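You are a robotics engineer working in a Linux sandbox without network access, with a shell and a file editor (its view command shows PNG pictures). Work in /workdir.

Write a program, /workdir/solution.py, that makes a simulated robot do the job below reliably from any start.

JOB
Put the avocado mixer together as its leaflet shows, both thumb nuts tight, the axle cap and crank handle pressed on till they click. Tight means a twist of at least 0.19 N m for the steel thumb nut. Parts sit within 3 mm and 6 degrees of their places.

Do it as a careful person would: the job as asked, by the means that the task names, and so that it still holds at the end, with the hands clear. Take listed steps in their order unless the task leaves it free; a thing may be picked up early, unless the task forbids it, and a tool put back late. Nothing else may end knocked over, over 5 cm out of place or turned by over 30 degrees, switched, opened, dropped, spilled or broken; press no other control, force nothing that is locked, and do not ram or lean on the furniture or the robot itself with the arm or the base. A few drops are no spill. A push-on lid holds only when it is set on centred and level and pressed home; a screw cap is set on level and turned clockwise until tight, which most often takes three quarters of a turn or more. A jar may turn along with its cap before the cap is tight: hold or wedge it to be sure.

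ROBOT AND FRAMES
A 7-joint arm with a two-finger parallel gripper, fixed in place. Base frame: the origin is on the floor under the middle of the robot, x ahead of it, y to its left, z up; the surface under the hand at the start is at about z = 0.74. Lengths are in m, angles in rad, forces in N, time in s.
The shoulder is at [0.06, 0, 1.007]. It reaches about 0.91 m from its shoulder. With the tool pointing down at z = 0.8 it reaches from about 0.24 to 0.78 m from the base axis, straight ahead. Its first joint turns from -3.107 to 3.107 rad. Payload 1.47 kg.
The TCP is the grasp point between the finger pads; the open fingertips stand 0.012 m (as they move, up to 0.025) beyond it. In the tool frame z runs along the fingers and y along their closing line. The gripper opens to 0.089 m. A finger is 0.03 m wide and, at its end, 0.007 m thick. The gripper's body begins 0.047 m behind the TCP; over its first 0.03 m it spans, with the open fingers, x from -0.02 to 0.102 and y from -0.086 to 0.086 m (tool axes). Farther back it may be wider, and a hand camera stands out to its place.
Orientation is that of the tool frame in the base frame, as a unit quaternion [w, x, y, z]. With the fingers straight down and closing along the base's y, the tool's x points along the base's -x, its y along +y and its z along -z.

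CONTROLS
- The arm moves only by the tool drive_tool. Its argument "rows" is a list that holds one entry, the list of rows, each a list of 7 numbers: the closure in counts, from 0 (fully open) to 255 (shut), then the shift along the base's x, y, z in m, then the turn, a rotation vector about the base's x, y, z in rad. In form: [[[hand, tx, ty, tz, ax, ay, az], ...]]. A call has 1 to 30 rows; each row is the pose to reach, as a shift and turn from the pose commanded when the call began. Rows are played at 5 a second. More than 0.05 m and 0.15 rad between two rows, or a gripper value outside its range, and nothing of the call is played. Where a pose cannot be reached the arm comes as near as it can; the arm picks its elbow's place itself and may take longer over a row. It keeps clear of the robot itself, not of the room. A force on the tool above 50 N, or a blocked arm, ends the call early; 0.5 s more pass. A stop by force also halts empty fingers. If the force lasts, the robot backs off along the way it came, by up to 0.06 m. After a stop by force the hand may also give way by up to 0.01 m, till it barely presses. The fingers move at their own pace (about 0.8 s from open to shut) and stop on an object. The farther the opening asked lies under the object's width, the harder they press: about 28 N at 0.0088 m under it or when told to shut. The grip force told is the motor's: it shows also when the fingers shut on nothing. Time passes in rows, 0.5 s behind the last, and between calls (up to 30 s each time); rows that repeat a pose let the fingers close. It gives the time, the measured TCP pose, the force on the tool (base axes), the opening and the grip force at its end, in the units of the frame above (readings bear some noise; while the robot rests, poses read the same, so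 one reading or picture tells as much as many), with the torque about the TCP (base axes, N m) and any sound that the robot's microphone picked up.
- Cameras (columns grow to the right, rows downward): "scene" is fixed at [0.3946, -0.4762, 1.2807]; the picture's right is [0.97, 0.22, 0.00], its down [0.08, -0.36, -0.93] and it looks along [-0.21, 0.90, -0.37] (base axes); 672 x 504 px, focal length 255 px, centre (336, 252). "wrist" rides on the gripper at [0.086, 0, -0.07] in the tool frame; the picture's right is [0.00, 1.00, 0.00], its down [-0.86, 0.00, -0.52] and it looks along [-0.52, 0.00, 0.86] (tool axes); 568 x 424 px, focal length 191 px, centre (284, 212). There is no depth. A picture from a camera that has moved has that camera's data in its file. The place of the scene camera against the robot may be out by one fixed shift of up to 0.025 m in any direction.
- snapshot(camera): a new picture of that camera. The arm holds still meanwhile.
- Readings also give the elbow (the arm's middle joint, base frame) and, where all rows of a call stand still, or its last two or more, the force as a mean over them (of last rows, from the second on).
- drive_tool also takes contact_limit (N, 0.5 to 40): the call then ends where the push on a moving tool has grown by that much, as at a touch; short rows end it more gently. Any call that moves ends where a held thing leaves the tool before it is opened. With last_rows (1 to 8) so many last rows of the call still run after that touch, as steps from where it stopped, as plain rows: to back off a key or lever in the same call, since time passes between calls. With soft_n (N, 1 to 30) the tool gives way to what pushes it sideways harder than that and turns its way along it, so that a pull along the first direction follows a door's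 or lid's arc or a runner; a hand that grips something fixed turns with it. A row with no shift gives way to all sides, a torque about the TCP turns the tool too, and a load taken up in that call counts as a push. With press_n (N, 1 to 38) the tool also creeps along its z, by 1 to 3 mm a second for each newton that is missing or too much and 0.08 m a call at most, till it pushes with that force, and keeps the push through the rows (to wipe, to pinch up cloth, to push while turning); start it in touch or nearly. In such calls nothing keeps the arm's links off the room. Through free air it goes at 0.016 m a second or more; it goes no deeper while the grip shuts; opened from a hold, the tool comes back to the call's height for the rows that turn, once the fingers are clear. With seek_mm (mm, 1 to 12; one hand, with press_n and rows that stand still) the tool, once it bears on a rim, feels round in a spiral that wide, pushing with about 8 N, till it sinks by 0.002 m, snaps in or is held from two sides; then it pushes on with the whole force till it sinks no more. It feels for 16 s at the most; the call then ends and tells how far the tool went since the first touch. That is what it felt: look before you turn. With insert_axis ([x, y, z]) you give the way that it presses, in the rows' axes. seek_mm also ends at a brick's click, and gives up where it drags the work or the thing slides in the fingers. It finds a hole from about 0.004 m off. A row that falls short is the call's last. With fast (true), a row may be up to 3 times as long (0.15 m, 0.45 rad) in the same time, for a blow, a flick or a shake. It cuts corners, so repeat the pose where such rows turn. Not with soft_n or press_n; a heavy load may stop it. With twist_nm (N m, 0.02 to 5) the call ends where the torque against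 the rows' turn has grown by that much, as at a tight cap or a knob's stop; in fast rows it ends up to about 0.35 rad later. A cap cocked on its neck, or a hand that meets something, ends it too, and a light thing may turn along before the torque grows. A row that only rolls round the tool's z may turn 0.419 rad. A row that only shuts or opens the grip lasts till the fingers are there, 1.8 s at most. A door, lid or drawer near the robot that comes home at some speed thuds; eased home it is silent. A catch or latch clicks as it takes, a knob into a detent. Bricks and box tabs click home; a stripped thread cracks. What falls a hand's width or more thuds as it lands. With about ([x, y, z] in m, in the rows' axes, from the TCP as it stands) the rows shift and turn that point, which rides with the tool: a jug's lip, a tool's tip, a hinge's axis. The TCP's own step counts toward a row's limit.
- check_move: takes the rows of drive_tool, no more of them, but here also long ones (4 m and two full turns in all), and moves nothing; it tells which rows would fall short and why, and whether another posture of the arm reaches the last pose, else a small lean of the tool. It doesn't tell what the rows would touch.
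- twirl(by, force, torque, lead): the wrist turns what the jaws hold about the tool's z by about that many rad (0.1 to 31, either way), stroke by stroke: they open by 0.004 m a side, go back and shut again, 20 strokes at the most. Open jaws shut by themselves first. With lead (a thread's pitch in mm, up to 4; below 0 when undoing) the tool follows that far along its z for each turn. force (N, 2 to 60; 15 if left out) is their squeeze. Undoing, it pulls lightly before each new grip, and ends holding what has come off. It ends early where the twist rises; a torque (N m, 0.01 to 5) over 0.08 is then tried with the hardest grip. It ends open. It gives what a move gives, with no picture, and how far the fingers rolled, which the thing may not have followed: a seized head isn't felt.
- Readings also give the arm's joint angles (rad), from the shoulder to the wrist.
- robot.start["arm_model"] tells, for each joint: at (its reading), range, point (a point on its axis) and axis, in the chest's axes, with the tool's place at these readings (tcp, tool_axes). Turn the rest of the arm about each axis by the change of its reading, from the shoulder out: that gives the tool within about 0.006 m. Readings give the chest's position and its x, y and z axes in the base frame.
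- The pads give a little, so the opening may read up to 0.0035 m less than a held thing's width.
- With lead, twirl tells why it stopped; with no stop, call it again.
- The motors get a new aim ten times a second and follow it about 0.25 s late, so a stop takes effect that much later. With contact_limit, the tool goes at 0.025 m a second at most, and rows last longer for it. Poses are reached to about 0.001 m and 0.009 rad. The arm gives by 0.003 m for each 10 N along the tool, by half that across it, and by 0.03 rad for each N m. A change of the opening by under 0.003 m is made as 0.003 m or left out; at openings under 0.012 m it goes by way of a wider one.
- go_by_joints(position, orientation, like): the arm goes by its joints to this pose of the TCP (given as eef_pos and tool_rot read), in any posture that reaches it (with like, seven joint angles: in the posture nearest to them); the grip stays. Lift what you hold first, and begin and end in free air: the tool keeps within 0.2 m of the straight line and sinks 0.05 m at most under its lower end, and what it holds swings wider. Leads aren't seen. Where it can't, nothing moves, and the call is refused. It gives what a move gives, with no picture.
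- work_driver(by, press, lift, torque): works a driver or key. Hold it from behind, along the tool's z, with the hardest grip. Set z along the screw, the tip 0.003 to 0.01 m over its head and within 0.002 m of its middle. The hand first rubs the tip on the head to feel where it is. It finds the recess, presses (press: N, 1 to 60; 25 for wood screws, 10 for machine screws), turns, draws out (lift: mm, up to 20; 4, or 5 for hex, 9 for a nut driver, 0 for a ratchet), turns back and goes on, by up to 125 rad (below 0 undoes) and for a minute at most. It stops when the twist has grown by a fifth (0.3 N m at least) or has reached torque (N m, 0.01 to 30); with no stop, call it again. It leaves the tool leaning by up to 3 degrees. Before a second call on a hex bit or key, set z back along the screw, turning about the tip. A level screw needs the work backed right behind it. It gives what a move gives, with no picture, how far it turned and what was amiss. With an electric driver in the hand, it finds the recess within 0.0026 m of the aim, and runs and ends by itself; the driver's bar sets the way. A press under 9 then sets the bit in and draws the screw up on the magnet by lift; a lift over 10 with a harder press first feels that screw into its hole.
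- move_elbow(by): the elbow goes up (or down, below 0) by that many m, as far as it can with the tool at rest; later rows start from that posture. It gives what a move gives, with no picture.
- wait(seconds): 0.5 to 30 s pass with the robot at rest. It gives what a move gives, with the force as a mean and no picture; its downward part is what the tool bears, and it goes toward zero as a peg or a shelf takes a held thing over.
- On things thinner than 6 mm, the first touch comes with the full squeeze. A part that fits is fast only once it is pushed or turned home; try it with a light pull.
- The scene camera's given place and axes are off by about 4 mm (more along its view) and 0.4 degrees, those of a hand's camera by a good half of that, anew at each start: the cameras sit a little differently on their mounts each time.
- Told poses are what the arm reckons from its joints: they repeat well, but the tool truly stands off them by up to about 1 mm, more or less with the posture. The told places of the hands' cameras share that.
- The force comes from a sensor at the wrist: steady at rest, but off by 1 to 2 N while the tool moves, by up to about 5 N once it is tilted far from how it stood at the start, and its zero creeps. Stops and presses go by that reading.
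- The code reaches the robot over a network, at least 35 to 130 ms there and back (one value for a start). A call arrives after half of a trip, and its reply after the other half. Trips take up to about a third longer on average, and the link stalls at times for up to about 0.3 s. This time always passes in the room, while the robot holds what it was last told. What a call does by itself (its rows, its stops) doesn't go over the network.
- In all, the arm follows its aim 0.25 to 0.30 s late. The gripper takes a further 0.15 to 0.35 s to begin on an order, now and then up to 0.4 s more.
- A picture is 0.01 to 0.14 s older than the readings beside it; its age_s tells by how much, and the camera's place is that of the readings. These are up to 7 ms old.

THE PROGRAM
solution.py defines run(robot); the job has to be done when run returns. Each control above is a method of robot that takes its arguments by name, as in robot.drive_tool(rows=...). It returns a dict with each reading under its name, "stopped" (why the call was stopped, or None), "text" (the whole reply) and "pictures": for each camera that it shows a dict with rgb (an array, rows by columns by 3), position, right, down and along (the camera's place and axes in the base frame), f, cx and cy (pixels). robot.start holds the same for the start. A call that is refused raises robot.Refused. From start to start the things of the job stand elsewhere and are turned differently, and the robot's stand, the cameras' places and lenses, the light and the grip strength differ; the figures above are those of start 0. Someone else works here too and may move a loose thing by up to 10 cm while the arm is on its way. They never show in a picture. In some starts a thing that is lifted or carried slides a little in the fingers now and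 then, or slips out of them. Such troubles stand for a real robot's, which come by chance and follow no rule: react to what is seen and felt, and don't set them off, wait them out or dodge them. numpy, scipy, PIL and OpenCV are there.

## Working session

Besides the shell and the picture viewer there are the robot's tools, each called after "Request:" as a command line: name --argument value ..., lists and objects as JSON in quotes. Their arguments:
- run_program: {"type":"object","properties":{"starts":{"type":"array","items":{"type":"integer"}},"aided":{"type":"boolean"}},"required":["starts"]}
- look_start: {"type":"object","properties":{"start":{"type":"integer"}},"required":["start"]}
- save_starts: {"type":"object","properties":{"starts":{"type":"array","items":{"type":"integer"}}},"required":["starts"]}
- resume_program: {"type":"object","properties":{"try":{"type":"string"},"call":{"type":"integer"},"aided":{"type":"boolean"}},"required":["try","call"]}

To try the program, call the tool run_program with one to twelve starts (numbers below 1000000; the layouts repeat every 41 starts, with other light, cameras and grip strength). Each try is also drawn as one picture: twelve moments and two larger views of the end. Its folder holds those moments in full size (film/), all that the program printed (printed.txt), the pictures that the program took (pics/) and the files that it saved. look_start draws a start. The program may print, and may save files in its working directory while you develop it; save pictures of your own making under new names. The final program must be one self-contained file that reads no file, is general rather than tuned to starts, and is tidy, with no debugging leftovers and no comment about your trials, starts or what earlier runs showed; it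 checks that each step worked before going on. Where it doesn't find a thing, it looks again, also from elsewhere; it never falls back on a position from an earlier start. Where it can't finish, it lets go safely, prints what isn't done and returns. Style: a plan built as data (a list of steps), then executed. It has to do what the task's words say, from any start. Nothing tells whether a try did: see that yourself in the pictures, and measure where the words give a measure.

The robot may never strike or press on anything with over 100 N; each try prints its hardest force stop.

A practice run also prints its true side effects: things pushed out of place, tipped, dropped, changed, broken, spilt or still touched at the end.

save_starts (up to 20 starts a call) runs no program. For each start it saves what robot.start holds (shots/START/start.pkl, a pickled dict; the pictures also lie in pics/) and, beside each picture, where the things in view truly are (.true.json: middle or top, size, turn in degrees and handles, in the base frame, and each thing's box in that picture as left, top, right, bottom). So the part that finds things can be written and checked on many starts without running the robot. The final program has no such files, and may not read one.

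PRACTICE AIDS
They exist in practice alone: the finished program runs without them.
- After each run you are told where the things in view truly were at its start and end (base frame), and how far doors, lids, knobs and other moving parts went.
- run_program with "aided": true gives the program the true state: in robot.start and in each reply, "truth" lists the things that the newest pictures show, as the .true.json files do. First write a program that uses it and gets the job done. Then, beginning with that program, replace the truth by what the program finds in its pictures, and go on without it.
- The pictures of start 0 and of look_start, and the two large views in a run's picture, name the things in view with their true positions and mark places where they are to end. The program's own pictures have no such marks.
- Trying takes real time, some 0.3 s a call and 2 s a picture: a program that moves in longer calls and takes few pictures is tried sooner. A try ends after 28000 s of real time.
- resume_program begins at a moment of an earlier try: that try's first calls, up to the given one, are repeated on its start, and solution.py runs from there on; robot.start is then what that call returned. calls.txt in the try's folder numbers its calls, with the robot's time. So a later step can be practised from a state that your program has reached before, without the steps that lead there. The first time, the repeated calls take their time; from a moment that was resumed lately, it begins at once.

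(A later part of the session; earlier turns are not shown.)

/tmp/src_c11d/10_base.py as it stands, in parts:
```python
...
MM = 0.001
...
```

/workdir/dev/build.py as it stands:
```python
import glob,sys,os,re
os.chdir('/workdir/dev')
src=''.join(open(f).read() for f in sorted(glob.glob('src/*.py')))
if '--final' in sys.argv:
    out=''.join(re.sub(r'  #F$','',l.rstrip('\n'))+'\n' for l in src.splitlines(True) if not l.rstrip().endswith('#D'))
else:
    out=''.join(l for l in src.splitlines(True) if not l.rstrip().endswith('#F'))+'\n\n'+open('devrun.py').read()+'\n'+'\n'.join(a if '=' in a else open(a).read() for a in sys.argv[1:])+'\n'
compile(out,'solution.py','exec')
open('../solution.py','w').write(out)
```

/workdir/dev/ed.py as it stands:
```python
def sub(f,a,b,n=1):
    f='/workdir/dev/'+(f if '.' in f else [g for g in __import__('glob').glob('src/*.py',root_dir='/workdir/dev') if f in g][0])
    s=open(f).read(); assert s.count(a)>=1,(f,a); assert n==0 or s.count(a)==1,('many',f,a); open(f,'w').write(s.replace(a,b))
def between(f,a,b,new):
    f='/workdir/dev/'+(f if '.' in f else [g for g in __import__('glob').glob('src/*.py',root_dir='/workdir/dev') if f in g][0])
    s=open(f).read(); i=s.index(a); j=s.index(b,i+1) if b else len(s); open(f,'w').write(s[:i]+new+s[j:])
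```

```bash
cd /workdir/dev; cat src/80_skills.py src/90_plan.py
```

```text
# ---------------------------------------------------------------- doing the steps

SEATED = 1.5 * MM
THREAD = 1.1 * MM
SNUG, TIGHT = 0.11, 0.23
TWISTS = [(angle * DEG, np.zeros(3)) for angle in (7, -7, 14, -14, 21, -21, 28, -28, 0)]
HOPS = [(0, shift) for shift in (*circle(1.4, 0, count=6), *circle(2.8, 0, count=10), np.zeros(3))]


@dataclass
class Step:
    """A part goes straight down to a place (mm) on another. It first meets that part entry mm above the place.
    yaw: its turn (deg) on the stand; keyed: it has to match the hexagon that it goes on.
    finish: the Fitter's method that brings it home, from up to short mm above its place.
    nearer: the stand is first drawn nearer, into the room that the earlier parts have left.
    wiggle: it would topple beside its hole, so it is felt to be in that before it is let go."""
    part: str
    onto: str
    place: tuple
    entry: float
    yaw: float = 0
    keyed: bool = False
    finish: str = None
    short: float = 0
    nearer: bool = False
    wiggle: bool = False


class Fitter:
    """Carries out the steps."""

    def __init__(self, robot):
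        self.arm, self.bench = Arm(robot), Bench()
        self.pilot, self.planner = Pilot(self.arm, self.bench), Planner(self.bench)
        self.eye = Eye(self.pilot)
        self.spin = 0

    def prepare(self):
        """Finds everything and brings the stand within reach, with its crank end to the robot."""
        arm, eye, stand = self.arm, self.eye, self.bench.stand
        arm.move(arm.aim.at(max(arm.aim.p[2], SURVEY_HEIGHT)))
        arm.unwind(1.0)
        eye.find_stand()
        eye.take_stock()
        eye.calibrate()
        eye.inspect(reach=8 * MM)
        self.draw_near()
        if abs(wrap(stand.pose.yaw - azimuth(stand.pose.p) + 150 * DEG)) > 90 * DEG:
            stand.pose = stand.pose.turned(UP * HALF)

    def draw_near(self):
        for _ in range(9):
            pulls = plan_pulls(self.bench) if overreach(self.bench.stand.pose) > 15 * MM else []
            log("pulls", "%.0f" % (overreach(self.bench.stand.pose) / MM), [(side, round(angle / DEG)) for side, angle in pulls])  #D
            if not (pulls and self.drag(pulls)):
                return

    def drag(self, pulls):
        """Makes the first few pulls at the stand. Returns whether a post could be held for them."""
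        arm, stand, (side, first) = self.arm, self.bench.stand, pulls[0]
        kindred = itertools.takewhile(lambda pull: pull[0] == side and abs(wrap(pull[1] - first)) < 70 * DEG, pulls[:4])
        shifts = [PULL * heading(angle) for _, angle in kindred]
        tool = pulling_pose(self.bench, side, sum(shifts))
        if not tool:
            return False
        arm.order_opening(30 * MM)
        self.pilot.go_over(tool)
        if self.pilot.descend(tool, 5):
            arm.set_opening(0)
            zero, start = arm.rest(), arm.here.p
            path = [tool.shifted(shift) for shift in np.cumsum(shifts, 0)]
            arm.touch(path[-1], 20, path[:-1])
            log("   dragged", arm.force.round(1), arm.reply["ft_torque"], arm.stop[:40], "w %.1f" % (arm.opening / MM))  #D
            arm.push(0, zero)
            log("   DRAG", side, stand.pose.p[:2].round(4), "%.1f" % (stand.pose.yaw / DEG), (arm.here.p - start)[:2].round(4), "tool %.0f" % (lean_of(tool)[1] / DEG))  #D
            for _ in range(4):
                self.bench.move_stand(trailed(stand.pose, side, flat(arm.here.p - start) / 4))
            arm.set_opening(30 * MM)
        arm.lift(0.065)
        self.eye.inspect(reach=20 * MM)
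        log("   DRAGGED", stand.pose.p[:2].round(4), "%.1f" % (stand.pose.yaw / DEG))  #D
        return True

    def close_on(self, part, grasp):
        """Shuts the fingers on a part; on a fallen shaft, with their tips skimming the table.
        Returns the part's pose in the tool frame."""
        arm, pilot, tool = self.arm, self.pilot, part.pose @ grasp.tool
        tips = tool(finger_skin(grasp.width))[:, 2].min() - TABLE
        goal = tool.shifted(UP * (0.6 * MM - tips)) if part.home and tips < 4 * MM else tool
        arm.order_opening(grasp.opened)
        pilot.go_over(tool)
        if not self.eye.still_there(part):
            raise Trouble("it has been moved")
        if not pilot.descend(goal, 5) and np.linalg.norm(arm.here.p - goal.p) > 2.5 * MM:
            part.note_miss(tool)
            raise Trouble("the fingers met something on their way down")
        miss = (tool.p - arm.here.p) @ tool.R * (1, 0, 1)
        arm.set_opening(0)
        log("   picked w %.1f" % (arm.opening / MM), (miss / MM).round(1), arm.force.round(1))  #D
        if not max(grasp.width - 4 * MM, 2 * MM) < arm.opening < grasp.width + 3 * MM:
            arm.set_opening(grasp.opened)
            part.note_miss(tool)
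            raise Trouble("the fingers did not close on it as they should")
        return grasp.tool.inverse().shifted(miss)

    def pick(self, part, grasp):
        self.pilot.carry(part, grasp, self.close_on(part, grasp))
        part.failed.append(part.pose @ grasp.tool)
        part.pose, part.absent, part.handled, self.arm.clicked = None, [], True, False
        if not self.arm.lift(0.028):
            raise Trouble("it does not come up")
        part.failed.pop()

    def tell_ends(self, part):
        """The ends of a fallen shaft look alike, so one is pinched to feel whether it is the thin one.
        Returns whether there was room for that."""
        poses = [part.pose, part.pose.turned(UP * HALF, part.middle)]
        for part.pose, other in (poses, poses[::-1]):
            grasp = self.planner.to_pinch(part, part.thin_end)
            if grasp:
                self.close_on(part, grasp)
                part.pose = part.pose if self.arm.opening < grasp.width + 0.4 * MM else other
                self.arm.set_opening(grasp.opened)
                self.arm.lift(0.03)
                return True
        return False

    def let_go(self, opening):
        """Opens the fingers, and notes the part where it was."""
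        part = self.pilot.part
        part.pose = self.arm.here @ self.pilot.hold
        part.last_seen = part.middle
        self.pilot.carry(None)
        self.arm.set_opening(opening)

    def put_down(self, tool):
        """Sets the part in the fingers on the table, with the tool in that pose or higher."""
        grasp = self.pilot.grasp
        self.pilot.go_over(tool)
        self.pilot.descend(tool.shifted(-UP * 0.7 * MM), 4)
        self.let_go(grasp.opened)
        self.arm.lift(0.03)

    def barred_parts(self):
        """The parts that the growing mixer will bar: small ones far behind it, and bars close beside it."""
        bench = self.bench
        return [part for part in bench.known() if part.spare and not part.home and (
            np.linalg.norm(part.middle - bench.stand.pose.p) < 0.105 if is_bar(part)
            else radius(part.middle) > 0.66 and bench.behind_stand(part.middle))]

    def bring_forward(self, part):
        self.eye.locate(part)
        plan = self.planner.to_table(part, part.rests, HIT)
        if plan:
            self.pick(part, plan[0])
            self.put_down(plan[1])

    def fetch(self, part, step):
        """Picks a part up for its step, first setting it upright or nearer if need be.
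        Returns the turn that it will have on its seat."""
        for moves in range(5):
            self.eye.locate(part)
            sure = not part.thin_end or part.pose.tilt < 45 * DEG or self.tell_ends(part) or moves > 2
            seat, rests = self.seat_for(step)[0], part.rests if sure else part.rests[:1]
            plan = sure and self.planner.to_seat(part, seat, step.entry * MM, MILD)
            if sure and not plan and (part.home or moves > (0 if part.pose.tilt < 25 * DEG else 2)):
                plan = self.planner.to_seat(part, seat, step.entry * MM, STEEP)
            held = part.home and not part.handled
            detour = None if plan or held else self.planner.to_table(part, rests, np.inf if moves else HIT, seat)
            plan = plan or detour or self.planner.to_seat(part, seat, step.entry * MM, STEEP)
            if not plan:
                part.note_miss(part.pose)
                self.eye.survey(4 * DEG)
                self.draw_near()
                break
            grasp, tool = plan
            self.pick(part, grasp)
            if not detour:
                return wrap((tool @ grasp.tool.inverse()).yaw - seat.yaw)
            self.put_down(tool)
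        raise Trouble("there is no way to take it to its place")

    def seat_for(self, step, spin=0.0):
        """A part's pose on its seat, and how far to the side of that its way down begins."""
        stand, onto, place = self.bench.stand, self.bench.parts[step.onto], np.array(step.place) * MM
        point = at_height(onto.pose(place), stand.pose((onto.seat or Pose())(place))[2])
        yaw = stand.pose.yaw + step.yaw * DEG
        yaw += wrap(onto.pose.yaw - yaw, HEX) if step.keyed else 0
        return upright(point, yaw + spin), flat(onto.pose.axis) * step.entry * MM

    def bring(self, step, again):
        """Takes the part in the fingers over its seat and lowers it.
        Returns how high it is left, or None if it met nothing."""
        pilot, eye = self.pilot, self.eye
        for look in range(2):
            seat, lead = self.seat_for(step, self.spin)
            pilot.go_over((seat @ pilot.hold.inverse()).shifted(lead + UP * (step.entry + 6) * MM))
            if eye.stand_stayed(eye.check_hold()) or look:
                break
            eye.inspect()
        remedies = [TWISTS] * step.keyed + [HOPS] + [None] * (again or not pilot.part.home)
        return self.lower(step, seat @ pilot.hold.inverse(), lead, remedies)

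    def lower(self, step, goal, lead, remedies):
        arm, entry, enough = self.arm, step.entry * MM, SEATED + step.short * MM

        def gap():
            return arm.here.p[2] - goal.p[2]

        def misses(pose, via=()):
            return arm.touch(pose.at(goal.p[2] - 9 * MM), 6, via) and (arm.force - zero)[2] < 2.5

        self.pilot.descend(goal.shifted(lead + UP * (entry + 5 * MM)), 6)
        zero = arm.rest()
        missed = misses(goal, [goal.shifted(lead + UP * max(entry - 3 * MM, 0))])
        for _ in range(12):
            log("   gap %.1f" % (gap() / MM), ((arm.here.p - goal.p)[:2] / MM).round(1), (arm.force - zero).round(1), "clicked" * arm.clicked)  #D
            if missed or gap() < enough:
                break
            before = gap()
            for _ in range(2):
                arm.push(10, zero)
            if before - gap() < 0.8 * MM:
                if not remedies:
                    break
                self.probe(remedies.pop(0), zero, min(2.5 * MM, gap() - enough + 0.5 * MM))
            missed = gap() > enough and misses(arm.aim)
        if np.linalg.norm(arm.force - zero) > 3:
            arm.push(1, zero)
        return None if missed or gap() < -12 * MM else gap()

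    def probe(self, offsets, zero, drop):
        """Sets the part down anew at these (turn, shift) offsets till it drops by that much.
        Without any, the arm feels round by itself, which can lever a shaft out of the fingers."""
        arm = self.arm
        if not offsets:
            return self.seek(zero)
        level = arm.here.p[2]
        arm.push(0, zero)
        start, axis = arm.aim.at(level), (arm.here @ self.pilot.hold).p
        for angle, shift in offsets:
            tried = start.turned(UP * angle, axis).shifted(shift)
            if not angle or reachable(tried):
                arm.play(through([arm.aim, arm.aim.at(level + 2 * MM), tried.shifted(UP * 2 * MM)]))
                arm.touch(tried.shifted(-UP * 8 * MM), 6)
                log("   twist", round(angle / DEG), (shift[:2] / MM).round(1), "%.1f" % ((arm.here.p[2] - start.p[2]) / MM))  #D
                if arm.here.p[2] < level - drop:
                    return

    def seek(self, zero):
        self.arm.push(3, zero)
        self.arm.play([self.arm.aim] * 5, press_n=10, seek_mm=4, insert_axis=[0, 0, -1])
        log("   seek", self.arm.stop[:70])  #D
        self.arm.push(3, zero)

    def in_hole(self):
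        """Whether the shaft in the fingers meets a wall on both sides."""
        middle, side, forces = self.arm.aim, self.arm.aim.R[:, 1], []
        for way in (-1, 1):
            self.arm.play([middle.shifted(way * 1.5 * MM * side)] * 4)
            forces.append(self.arm.force @ side)
        self.arm.play([middle])
        log("   wiggle", np.round(forces, 1))  #D
        return forces[0] - forces[1] > 2

    def press(self, part, opening, till_click=False):
        """Presses a part down with the fingertips till it is home or clicks. Returns whether it did."""
        arm, home = self.arm, self.bench.stand.pose(part.seat(part.shape.peak))
        arm.lift(0.02)
        tool = self.planner.to_press(at_height(home, part.top[2]), opening)
        if not tool:
            raise Trouble("there is no room to press it home")
        arm.set_opening(opening)
        self.pilot.go_over(tool)
        self.pilot.descend(tool.shifted(UP * 5 * MM), 6)
        zero, force, done = arm.rest(), 14, False
        arm.touch(tool.shifted(-UP * 15 * MM), 5)
        for _ in range(30):
            before = arm.here.p[2]
            arm.push(force, zero)
            gap = arm.here.p[2] - tool.p[2] + part.top[2] - home[2]
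            log("   press", force, "gap %.1f" % (gap / MM), (arm.force - zero).round(1), "clicked" * arm.clicked)  #D
            stalled = before - arm.here.p[2] < 0.4 * MM and (arm.force - zero)[2] > force - 4
            done = arm.clicked if till_click else stalled and gap < 0.3 * MM
            if done or (stalled and force > 40):
                break
            force += 7 * stalled
        arm.push(0, zero)
        part.pose = self.bench.stand.pose @ part.seat
        return done

    def press_in(self, part):
        self.press(part, 13.5 * MM)

    def click_on(self, part):
        part.fast = self.arm.clicked or self.press(part, 0, till_click=True)
        if not part.fast:
            raise Trouble("it did not click")

    def screw_on(self, nut):
        """Turns a nut down in strokes, each as long as there is room for, and tightens it."""
        arm, stroke = self.arm, self.planner.to_screw(nut)
        if not stroke:
            raise Trouble("there is no room to turn it")
        (start, angle), axis = stroke, self.bench.stand.pose(nut.seat.p)
        opened, swing = (nut.grips[0].width + 7) * MM, 0.35 if start.axis[2] < -0.999 else 0.14
        log("   stroke %.0f from %.0f lean %.0f" % (angle / DEG, wrist_turn(start) / DEG, 180 - start.tilt / DEG))  #D

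        def strokes(first, last, step, sink=0.0):
            angles = np.linspace(first, last, int(np.ceil(abs(last - first) / step)) + 1)[1:]
            return [start.turned(-UP * a, axis).shifted(-UP * sink * (0.6 + a / FULL)) for a in angles]

        def grip():
            arm.set_opening(0)
            if arm.opening < 22 * MM:
                raise Trouble("it is not on its post")

        def go_back(gone):
            arm.set_opening(opened)
            arm.follow(line(arm.aim, start.turned(-UP * gone, axis)) + strokes(gone, 0, swing))

        def run_down():
            """A quick stroke. Returns whether the torque stopped it."""
            grip()
            arm.play(strokes(0, angle, swing, THREAD), twist_nm=SNUG)
            gone, stopped = wrap(lean_of(start)[1] - lean_of(arm.aim)[1] - angle / 2) + angle / 2, "torque" in arm.stop
            log("   turn %.0f" % (gone / DEG), stopped, arm.torque[2], arm.force.round(1))  #D
            go_back(gone)
            return stopped

        def tighten():
            """A slow stroke, in which the fingers slip in the end. Returns the torque that the nut bore before that."""
            by, zero, torques = min(angle, 56 * DEG), arm.torque[2], []
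            grip()
            for pose in strokes(0, by, 7 * DEG, THREAD):
                arm.play([pose])
                torques.append(arm.torque[2] - zero)
            log("   tighten", zero, np.round(torques, 2))  #D
            go_back(by)
            return max(torques[:-2])

        arm.lift(0.015)
        self.pilot.go_over(start)
        if not self.pilot.descend(start, 5):
            raise Trouble("the fingers met something beside it")
        zero = arm.rest()
        grip()
        centring = flat(arm.rest() - zero) / SIDE_STIFFNESS
        start, axis = start.shifted(centring), axis + centring
        for _ in range(int(9 * FULL / angle)):
            if run_down() and any(tighten() > TIGHT for _ in range(2)):
                nut.pose, nut.fast = self.bench.stand.pose @ nut.seat, True
                return
        raise Trouble("it does not get tight")

    def place(self, part, step):
        """Takes a part to its seat and lets it go there; one that sticks is lifted off and tried again."""
        if self.pilot.part is not part:
            self.spin = self.fetch(part, step)
        for again, last in ((False, False), (True, False), (True, True)):
            gap = self.bring(step, again)
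            down = gap is not None and gap < max(SEATED + step.short * MM, last * (step.entry - 3) * MM)
            if down and (last or not step.wiggle or self.in_hole()):
                self.let_go(self.pilot.grasp.eased)
                part.seat = self.bench.stand.pose.inverse() @ upright(self.seat_for(step)[0].p, part.pose.yaw)
                return
            self.arm.lift((step.entry + 8) * MM - (gap or 0))
            self.eye.inspect(self.bench.stand.pose.inverse()(self.seat_for(step)[0].p)[0], 5 * MM)
        raise Trouble("it does not go on")

    def sits(self, part, seat, short=0.0):
        """Whether a part is on a seat, given in the stand's frame, by feel or else by sight. Notes the outcome."""
        stand = self.bench.stand
        views = self.eye.inspect(0.7 * seat.p[0])
        guide = part.seat and part.name in GUIDES and part.pose
        pose = upright(stand.pose(seat.p), (guide or stand.pose @ seat).yaw)
        part.seat = seat if part.fast or self.eye.seated(part, pose, views, short) else None
        if part.seat:
            part.pose = guide or pose
        return bool(part.seat)

    def fit(self, step):
        """Does one step and checks it. A part that was let go or lost over the stand may already be in place."""
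        part, stand = self.bench.parts[step.part], self.bench.stand
        if not (part.fast or self.pilot.part) and part.last_seen is not None and self.bench.over_stand(part.last_seen):
            seat = part.seat or stand.pose.inverse() @ self.seat_for(step)[0]
            if self.sits(part, seat, step.short * MM) and not step.finish:
                return
        if step.nearer and not (part.seat or self.pilot.part):
            self.draw_near()
        if not part.seat:
            self.place(part, step)
        if step.finish and not part.fast:
            getattr(self, step.finish)(part)
        self.arm.lift(0.025)
        if not self.sits(part, part.seat):
            raise Trouble("it does not sit in its place")

    def recover(self):
        """Frees the hand: a part that is still held is set down on a bare spot, or else where it came from."""
        arm, pilot, part = self.arm, self.pilot, self.pilot.part
        if part and not arm.held_width:
            part.last_seen = (arm.here @ pilot.hold)(part.shape.middle)
            if np.linalg.norm(flat(part.last_seen - pilot.source(part.shape.middle))) < 0.02:
                part.pose = pilot.source
            pilot.carry(None)
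        elif part:
            arm.lift(0.02)
            self.put_down(self.planner.out_of_hand(part, pilot.grasp, arm.here.p) or pilot.source @ pilot.grasp.tool)
        arm.lift(0.02)

    def withdraw(self):
        """Takes the empty hand up and back from the mixer."""
        self.recover()
        outward = azimuth(self.arm.aim.p)
        rest = pointing_down(at_height(SHOULDER + 0.38 * heading(outward), SURVEY_HEIGHT), outward)
        self.pilot.go_over(within_reach(rest), down=True)


# ---------------------------------------------------------------- the leaflet

PLAN = [
    Step("bowl", "stand", (0, 0, 10), 4),
    Step("paddle", "stand", (0, 0, 14), 22),
    Step("splash guard", "paddle", (0, 0, 66), 74),
    Step("gear deck", "stand", (0, 0, 112), 70),
    Step("bushing", "paddle", (0, 0, 100), 40, finish="press_in", short=7.5, nearer=True),
    Step("short axle", "gear deck", (32, 0, 2), 10, wiggle=True),
    Step("crank axle", "gear deck", (64, 0, 1.5), 10, wiggle=True),
    Step("small gear", "paddle", (0, 0, 118), 22, keyed=True),
    Step("double gear", "short axle", (0, 0, 10), 43),
    Step("drive gear", "crank axle", (0, 0, 10.5), 81, keyed=True),
    Step("first sleeve", "stand", (-POST, 0, 124), 58),
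    Step("second sleeve", "stand", (POST, 0, 124), 58),
    Step("top plate", "stand", (0, 0, 162), 43),
    Step("first nut", "stand", (-POST, 0, 168), 14, finish="screw_on", short=7),
    Step("second nut", "stand", (POST, 0, 168), 14, finish="screw_on", short=7),
    Step("crank arm", "crank axle", (0, 0, 54.5), 37, yaw=180, keyed=True),
    Step("handle", "crank arm", (52, 0, 25.5), 16.5, finish="click_on", short=6),
    Step("cap", "crank axle", (0, 0, 80.5), 10.5, finish="click_on", short=4),
]
TRIES = 12


def attempt(fitter, subject, action, *arguments):
    """Tries an action a few times, freeing the hand after each trouble. Returns the last trouble, or None."""
    troubles = (Trouble, ValueError, fitter.arm.robot.Refused)
    for _ in range(TRIES):
        try:
            return action(*arguments)
        except troubles as error:
            trouble = error
            print(f"Trouble with the {subject}: {trouble}.")  #F
            log("  TROUBLE", error)  #D
        for _ in range(2):
            try:
                fitter.recover()
                break
            except troubles:
                log("  TROUBLE in recover")  #D
                continue
    return trouble


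def run(robot):
    fitter = Fitter(robot)
    left = list(PLAN)
    trouble = None if dev_resume(fitter, left) else attempt(fitter, "stand", fitter.prepare)  #D
    trouble = attempt(fitter, "stand", fitter.prepare)  #F
    for part in [] if trouble else fitter.barred_parts():
        attempt(fitter, part.name, fitter.bring_forward, part)
    while left and not trouble:
        dev_step(fitter, left)  #D
        trouble = attempt(fitter, left[0].part, fitter.fit, left[0])
        if not trouble:
            left.pop(0)
    attempt(fitter, "hand", fitter.withdraw)
    dev_end(fitter)  #D
    if left:
        print(f"Stopped at the {left[0].part}: {trouble}. Not fitted: {', '.join(step.part for step in left)}.")
    else:
        print("The mixer is put together.")
```

Request:
resume_program --try "046_start35" --call 305

```text
start 35: the program ran to its end; ended at 740 s after 78 calls; force stops 0; side effects: none; picture: runs/047_start35/film.png
truly, at the start (base frame, m): mixer stand middle [0.106, 0.61, 0.831], turned 83.0 degrees; mixer bowl middle [-0.073, 0.617, 0.778], turned -14.0 degrees; splash guard middle [0.391, 0.545, 0.751], turned 10.0 degrees; mashing paddle middle [-0.107, 0.418, 0.82], turned 0.0 degrees; gear deck middle [0.196, 0.426, 0.761], turned 6.0 degrees; top plate middle [0.203, 0.353, 0.758], turned 6.0 degrees; short axle middle [0.392, 0.41, 0.772], turned 2.0 degrees; crank axle middle [0.44, 0.411, 0.791], turned 2.0 degrees; brass bushing middle [0.304, 0.271, 0.749], turned -70.0 degrees; small gear middle [0.118, 0.271, 0.75], turned -163.0 degrees; double gear middle [0.024, 0.301, 0.758], turned -37.0 degrees; drive gear middle [0.193, 0.272, 0.758], turned -152.0 degrees; spacer sleeve middle [0.393,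 0.657, 0.759], turned -9.0 degrees; spacer sleeve middle [0.511, 0.31, 0.759], turned 27.0 degrees; crank arm middle [-0.201, 0.341, 0.755], turned 89.0 degrees; steel thumb nut middle [0.501, 0.652, 0.747], turned 145.0 degrees
truly, at the end (base frame, m): mixer stand middle [0.107, 0.567, 0.831], turned 51.0 degrees; mixer bowl middle [0.107, 0.568, 0.788], turned -38.0 degrees; splash guard middle [0.106, 0.568, 0.831], turned 35.0 degrees; mashing paddle middle [0.107, 0.567, 0.824], turned 82.0 degrees; gear deck middle [0.107, 0.567, 0.858], turned -128.0 degrees; top plate middle [0.203, 0.353, 0.758], turned 6.0 degrees; short axle middle [0.087, 0.541, 0.88], turned 33.0 degrees; crank axle middle [0.067, 0.516, 0.899], turned -9.0 degrees; brass bushing middle [0.107, 0.566, 0.863], turned -33.0 degrees; small gear middle [0.118, 0.271, 0.75], turned -163.0 degrees; double gear middle [0.024, 0.301, 0.758], turned -37.0 degrees; drive gear middle [0.193, 0.272, 0.758], turned -152.0 degrees; spacer sleeve middle [0.442, 0.331, 0.759], turned -9.0 degrees; spacer sleeve middle [0.511, 0.31, 0.759], turned 27.0 degrees; crank arm middle [-0.201, 0.341, 0.755], turned 89.0 degrees; steel thumb nut middle [0.501, 0.652, 0.747], turned 145.0 degrees
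[short axle c318]   TROUBLE dev drop
```

```bash
cd /workdir/runs/047_start35; grep -n -E "wiggle|==|gap|TROUBLE|seated" log.txt | cut -c1-150 | head -40; cat /workdir/dev/devrun.py
```

```text
2:== 5 short axle call 305 t=605 cpu=1
8:  TROUBLE dev drop
27:   gap -0.0 [0.2 0.5] [ 0.3 -0.1  1. ] 
28:   wiggle [ 1.6 -2.5]
30:   seated? 0.57 0.53 [ 0.3 -0.6 -1.5] [-0.3  0.5  0.6] tilt 0.6
32:== 6 crank axle call 360 t=702 cpu=13
40:   gap 0.5 [-0.4  0.5] [0.  0.  0.6] 
41:   wiggle [ 1.9 -0.6]
43:   seated? 0.36 0.31 [ 0.7 -1.5 -1. ] [ 0.9 -0.2  1.9] tilt 1.0
45:== 7 small gear call 383 t=739 cpu=15
import pickle,os,time,sys
import re
SEEN={'text','time_s','eef_pos','tool_rot','wrist_force','ft_torque','gripper_width','gripper_force','joint angles','elbow',"joints allow a turn about the tool's z of",'chest position','chest axes','truth','pictures','taken','mean force'}
SHOTS=open('shots.pkl','wb')
STOP=None
LOG=open('log.txt','w',buffering=1)
DEV={'calls':0,'truth':[],'t':0,'robot':None}
TN={'stand':'mixer stand','bowl':'mixer bowl','paddle':'mashing paddle','bushing':'brass bushing','first sleeve':'spacer sleeve','second sleeve':'spacer sleeve','first nut':'steel thumb nut','second nut':'steel thumb nut','cap':'axle cap','handle':'crank handle'}
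def log(*a):
    print(*a,file=LOG)
    if 'TROUBLE' in str(a[0]): print('[%s c%d]'%(DEV.get('part'),DEV['calls']),*[str(x)[:90] for x in a])
def _wrap(robot):
    for name in ('drive_tool','snapshot','wait','move_elbow','go_by_joints'):
        def f(*a,_f=getattr(robot,name),_n=name,**k):
            DEV['calls']+=1; r=_f(*a,**k); DEV['t']=r.get('time_s',DEV['t'])
            if _n=='snapshot': DEV['truth']=r.get('truth',[]); DEV['pics']=DEV.get('pics',0)+1
            if _n=='snapshot': pickle.dump((DEV['pics'],DEV['calls'],DEV['truth']),SHOTS); SHOTS.flush()
            for key in r:
                if key not in SEEN and not key.startswith('stopped'): log('     >>',DEV['calls'],key,str(r[key])[:100])
            if r.get('stopped') and not any(w in r['stopped'] for w in('as much as was asked','torque grew')): log('     >>',DEV['calls'],r['stopped'][:160])
            return r
        setattr(robot,name,f)
def dev_err(part,pose):
    tr=[t for t in DEV['truth'] if t['name']==TN.get(part.name,part.name)]
    if not tr or pose is None: return ''
    c=pose(part.shape.corners); c=(c.min(0)+c.max(0))/2
    t=min(tr,key=lambda t:np.linalg.norm(c-t['centre']))
    return 'ERR %s tilt %.0f/%s'%(((c-t['centre'])/MM).round(1),pose.tilt/DEG,t.get('tilt'))+(' dyaw %.1f'%(wrap(pose.yaw-t['yaw']*DEG,part.period)/DEG) if part.period else '')
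def _after(cls,name,fn):
    old=getattr(cls,name)
    def f(self,*a,**k):
        r=old(self,*a,**k); fn(self,r,*a); return r
    setattr(cls,name,f)
_after(Eye,'locate',lambda s,r,p:log('   located c%d p%d'%(DEV['calls'],DEV['pics']),p.middle.round(3),'r %.2f fit %.2f'%(radius(p.middle),p.fit),dev_err(p,p.pose)))
_after(Eye,'check_hold',lambda s,r:log('   in hand c%d p%d'%(DEV['calls'],DEV['pics']),dev_err(s.pilot.part,s.arm.here@s.pilot.hold)))
_after(Eye,'seated',lambda s,r,p,seat,v,*_:log('   seat c%d p%d'%(DEV['calls'],DEV['pics']),dev_err(p,seat),'stand',dev_err(s.bench.stand,s.bench.stand.pose)))
_after(Eye,'calibrate',lambda s,r:log('calibration',(s.correction.p/MM).round(2),(turn_vector(s.correction.R)/MM).round(1),'missing',[p.name for p in s.bench.parts.values() if not p.pose]))
def _raw(p): return p and (p.p,p.R)
def _pose(r): return r and Pose(*r)
def dev_step(F,left):
    DEV['part']=left[0].part; B=F.bench; k=len(PLAN)-len(left)
    log('== %d %s call %d t=%.0f cpu=%.0f'%(k,left[0].part,DEV['calls'],DEV['t'],time.process_time()))
    if 'maps' not in DEV: DEV['maps']=1; np.savez_compressed('maps.npz',top=B.top,bare=B.bare,searched=B.searched,ground=B.ground)
    pickle.dump(dict(k=k,calls=DEV['calls'],pics=DEV.get('pics',0),t=DEV['t'],corr=_raw(F.eye.correction),direction=F.eye.direction,closure=F.arm.closure,aim=_raw(F.arm.aim),
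        parts={n:(_raw(p.pose),_raw(p.seat),p.handled,p.fit,p.last_seen) for n,p in B.parts.items()}),open(f'state{k}.pkl','wb'))
    if STOP is not None and k>=STOP: raise SystemExit
def dev_resume(F,left):
    robot=F.arm.robot; _wrap(robot)
    if robot.start['time_s']<1: return False
    import glob
    S=[(pickle.load(open(f,'rb')),f) for f in sorted(glob.glob('/workdir/runs/*/state*.pkl'),key=os.path.getmtime) if int(f.split('/')[3][:3])>17]
    S=[(s,f) for s,f in S if abs(s['t']-robot.start['time_s'])<.35 and np.linalg.norm(s['aim'][0]-F.arm.here.p)<.004]
    s,f=S[-1]; B=F.bench; M=np.load(os.path.dirname(f)+'/maps.npz')
    B.top,B.bare,B.searched,B.ground=(M[k] for k in('top','bare','searched','ground'))
    for n,(po,se,h,fit,ls) in s['parts'].items():
        p=B.parts[n]; p.pose,p.seat,p.handled,p.fit,p.last_seen=_pose(po),_pose(se),h,fit,ls
    F.eye.correction,F.eye.direction,F.arm.closure,F.arm.aim=_pose(s['corr']),s['direction'],s['closure'],_pose(s['aim'])
    DEV.update(calls=s['calls'],pics=s['pics'],t=s['t']); del left[:s['k']]; log('resumed',f); return True
def dev_end(F):
    import resource
    print('t=%.0f calls=%d cpu=%.0f mem=%dM'%(DEV['t'],DEV['calls'],time.process_time(),resource.getrusage(0).ru_maxrss/1024))
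```

```bash
cd /workdir/dev; cat > e_tmp.py <<'E'
from ed import *
sub('skills','way * 1.5 * MM * side','way * 1.9 * MM * side')
E
python e_tmp.py && python build.py
```

```text
(no output)
```

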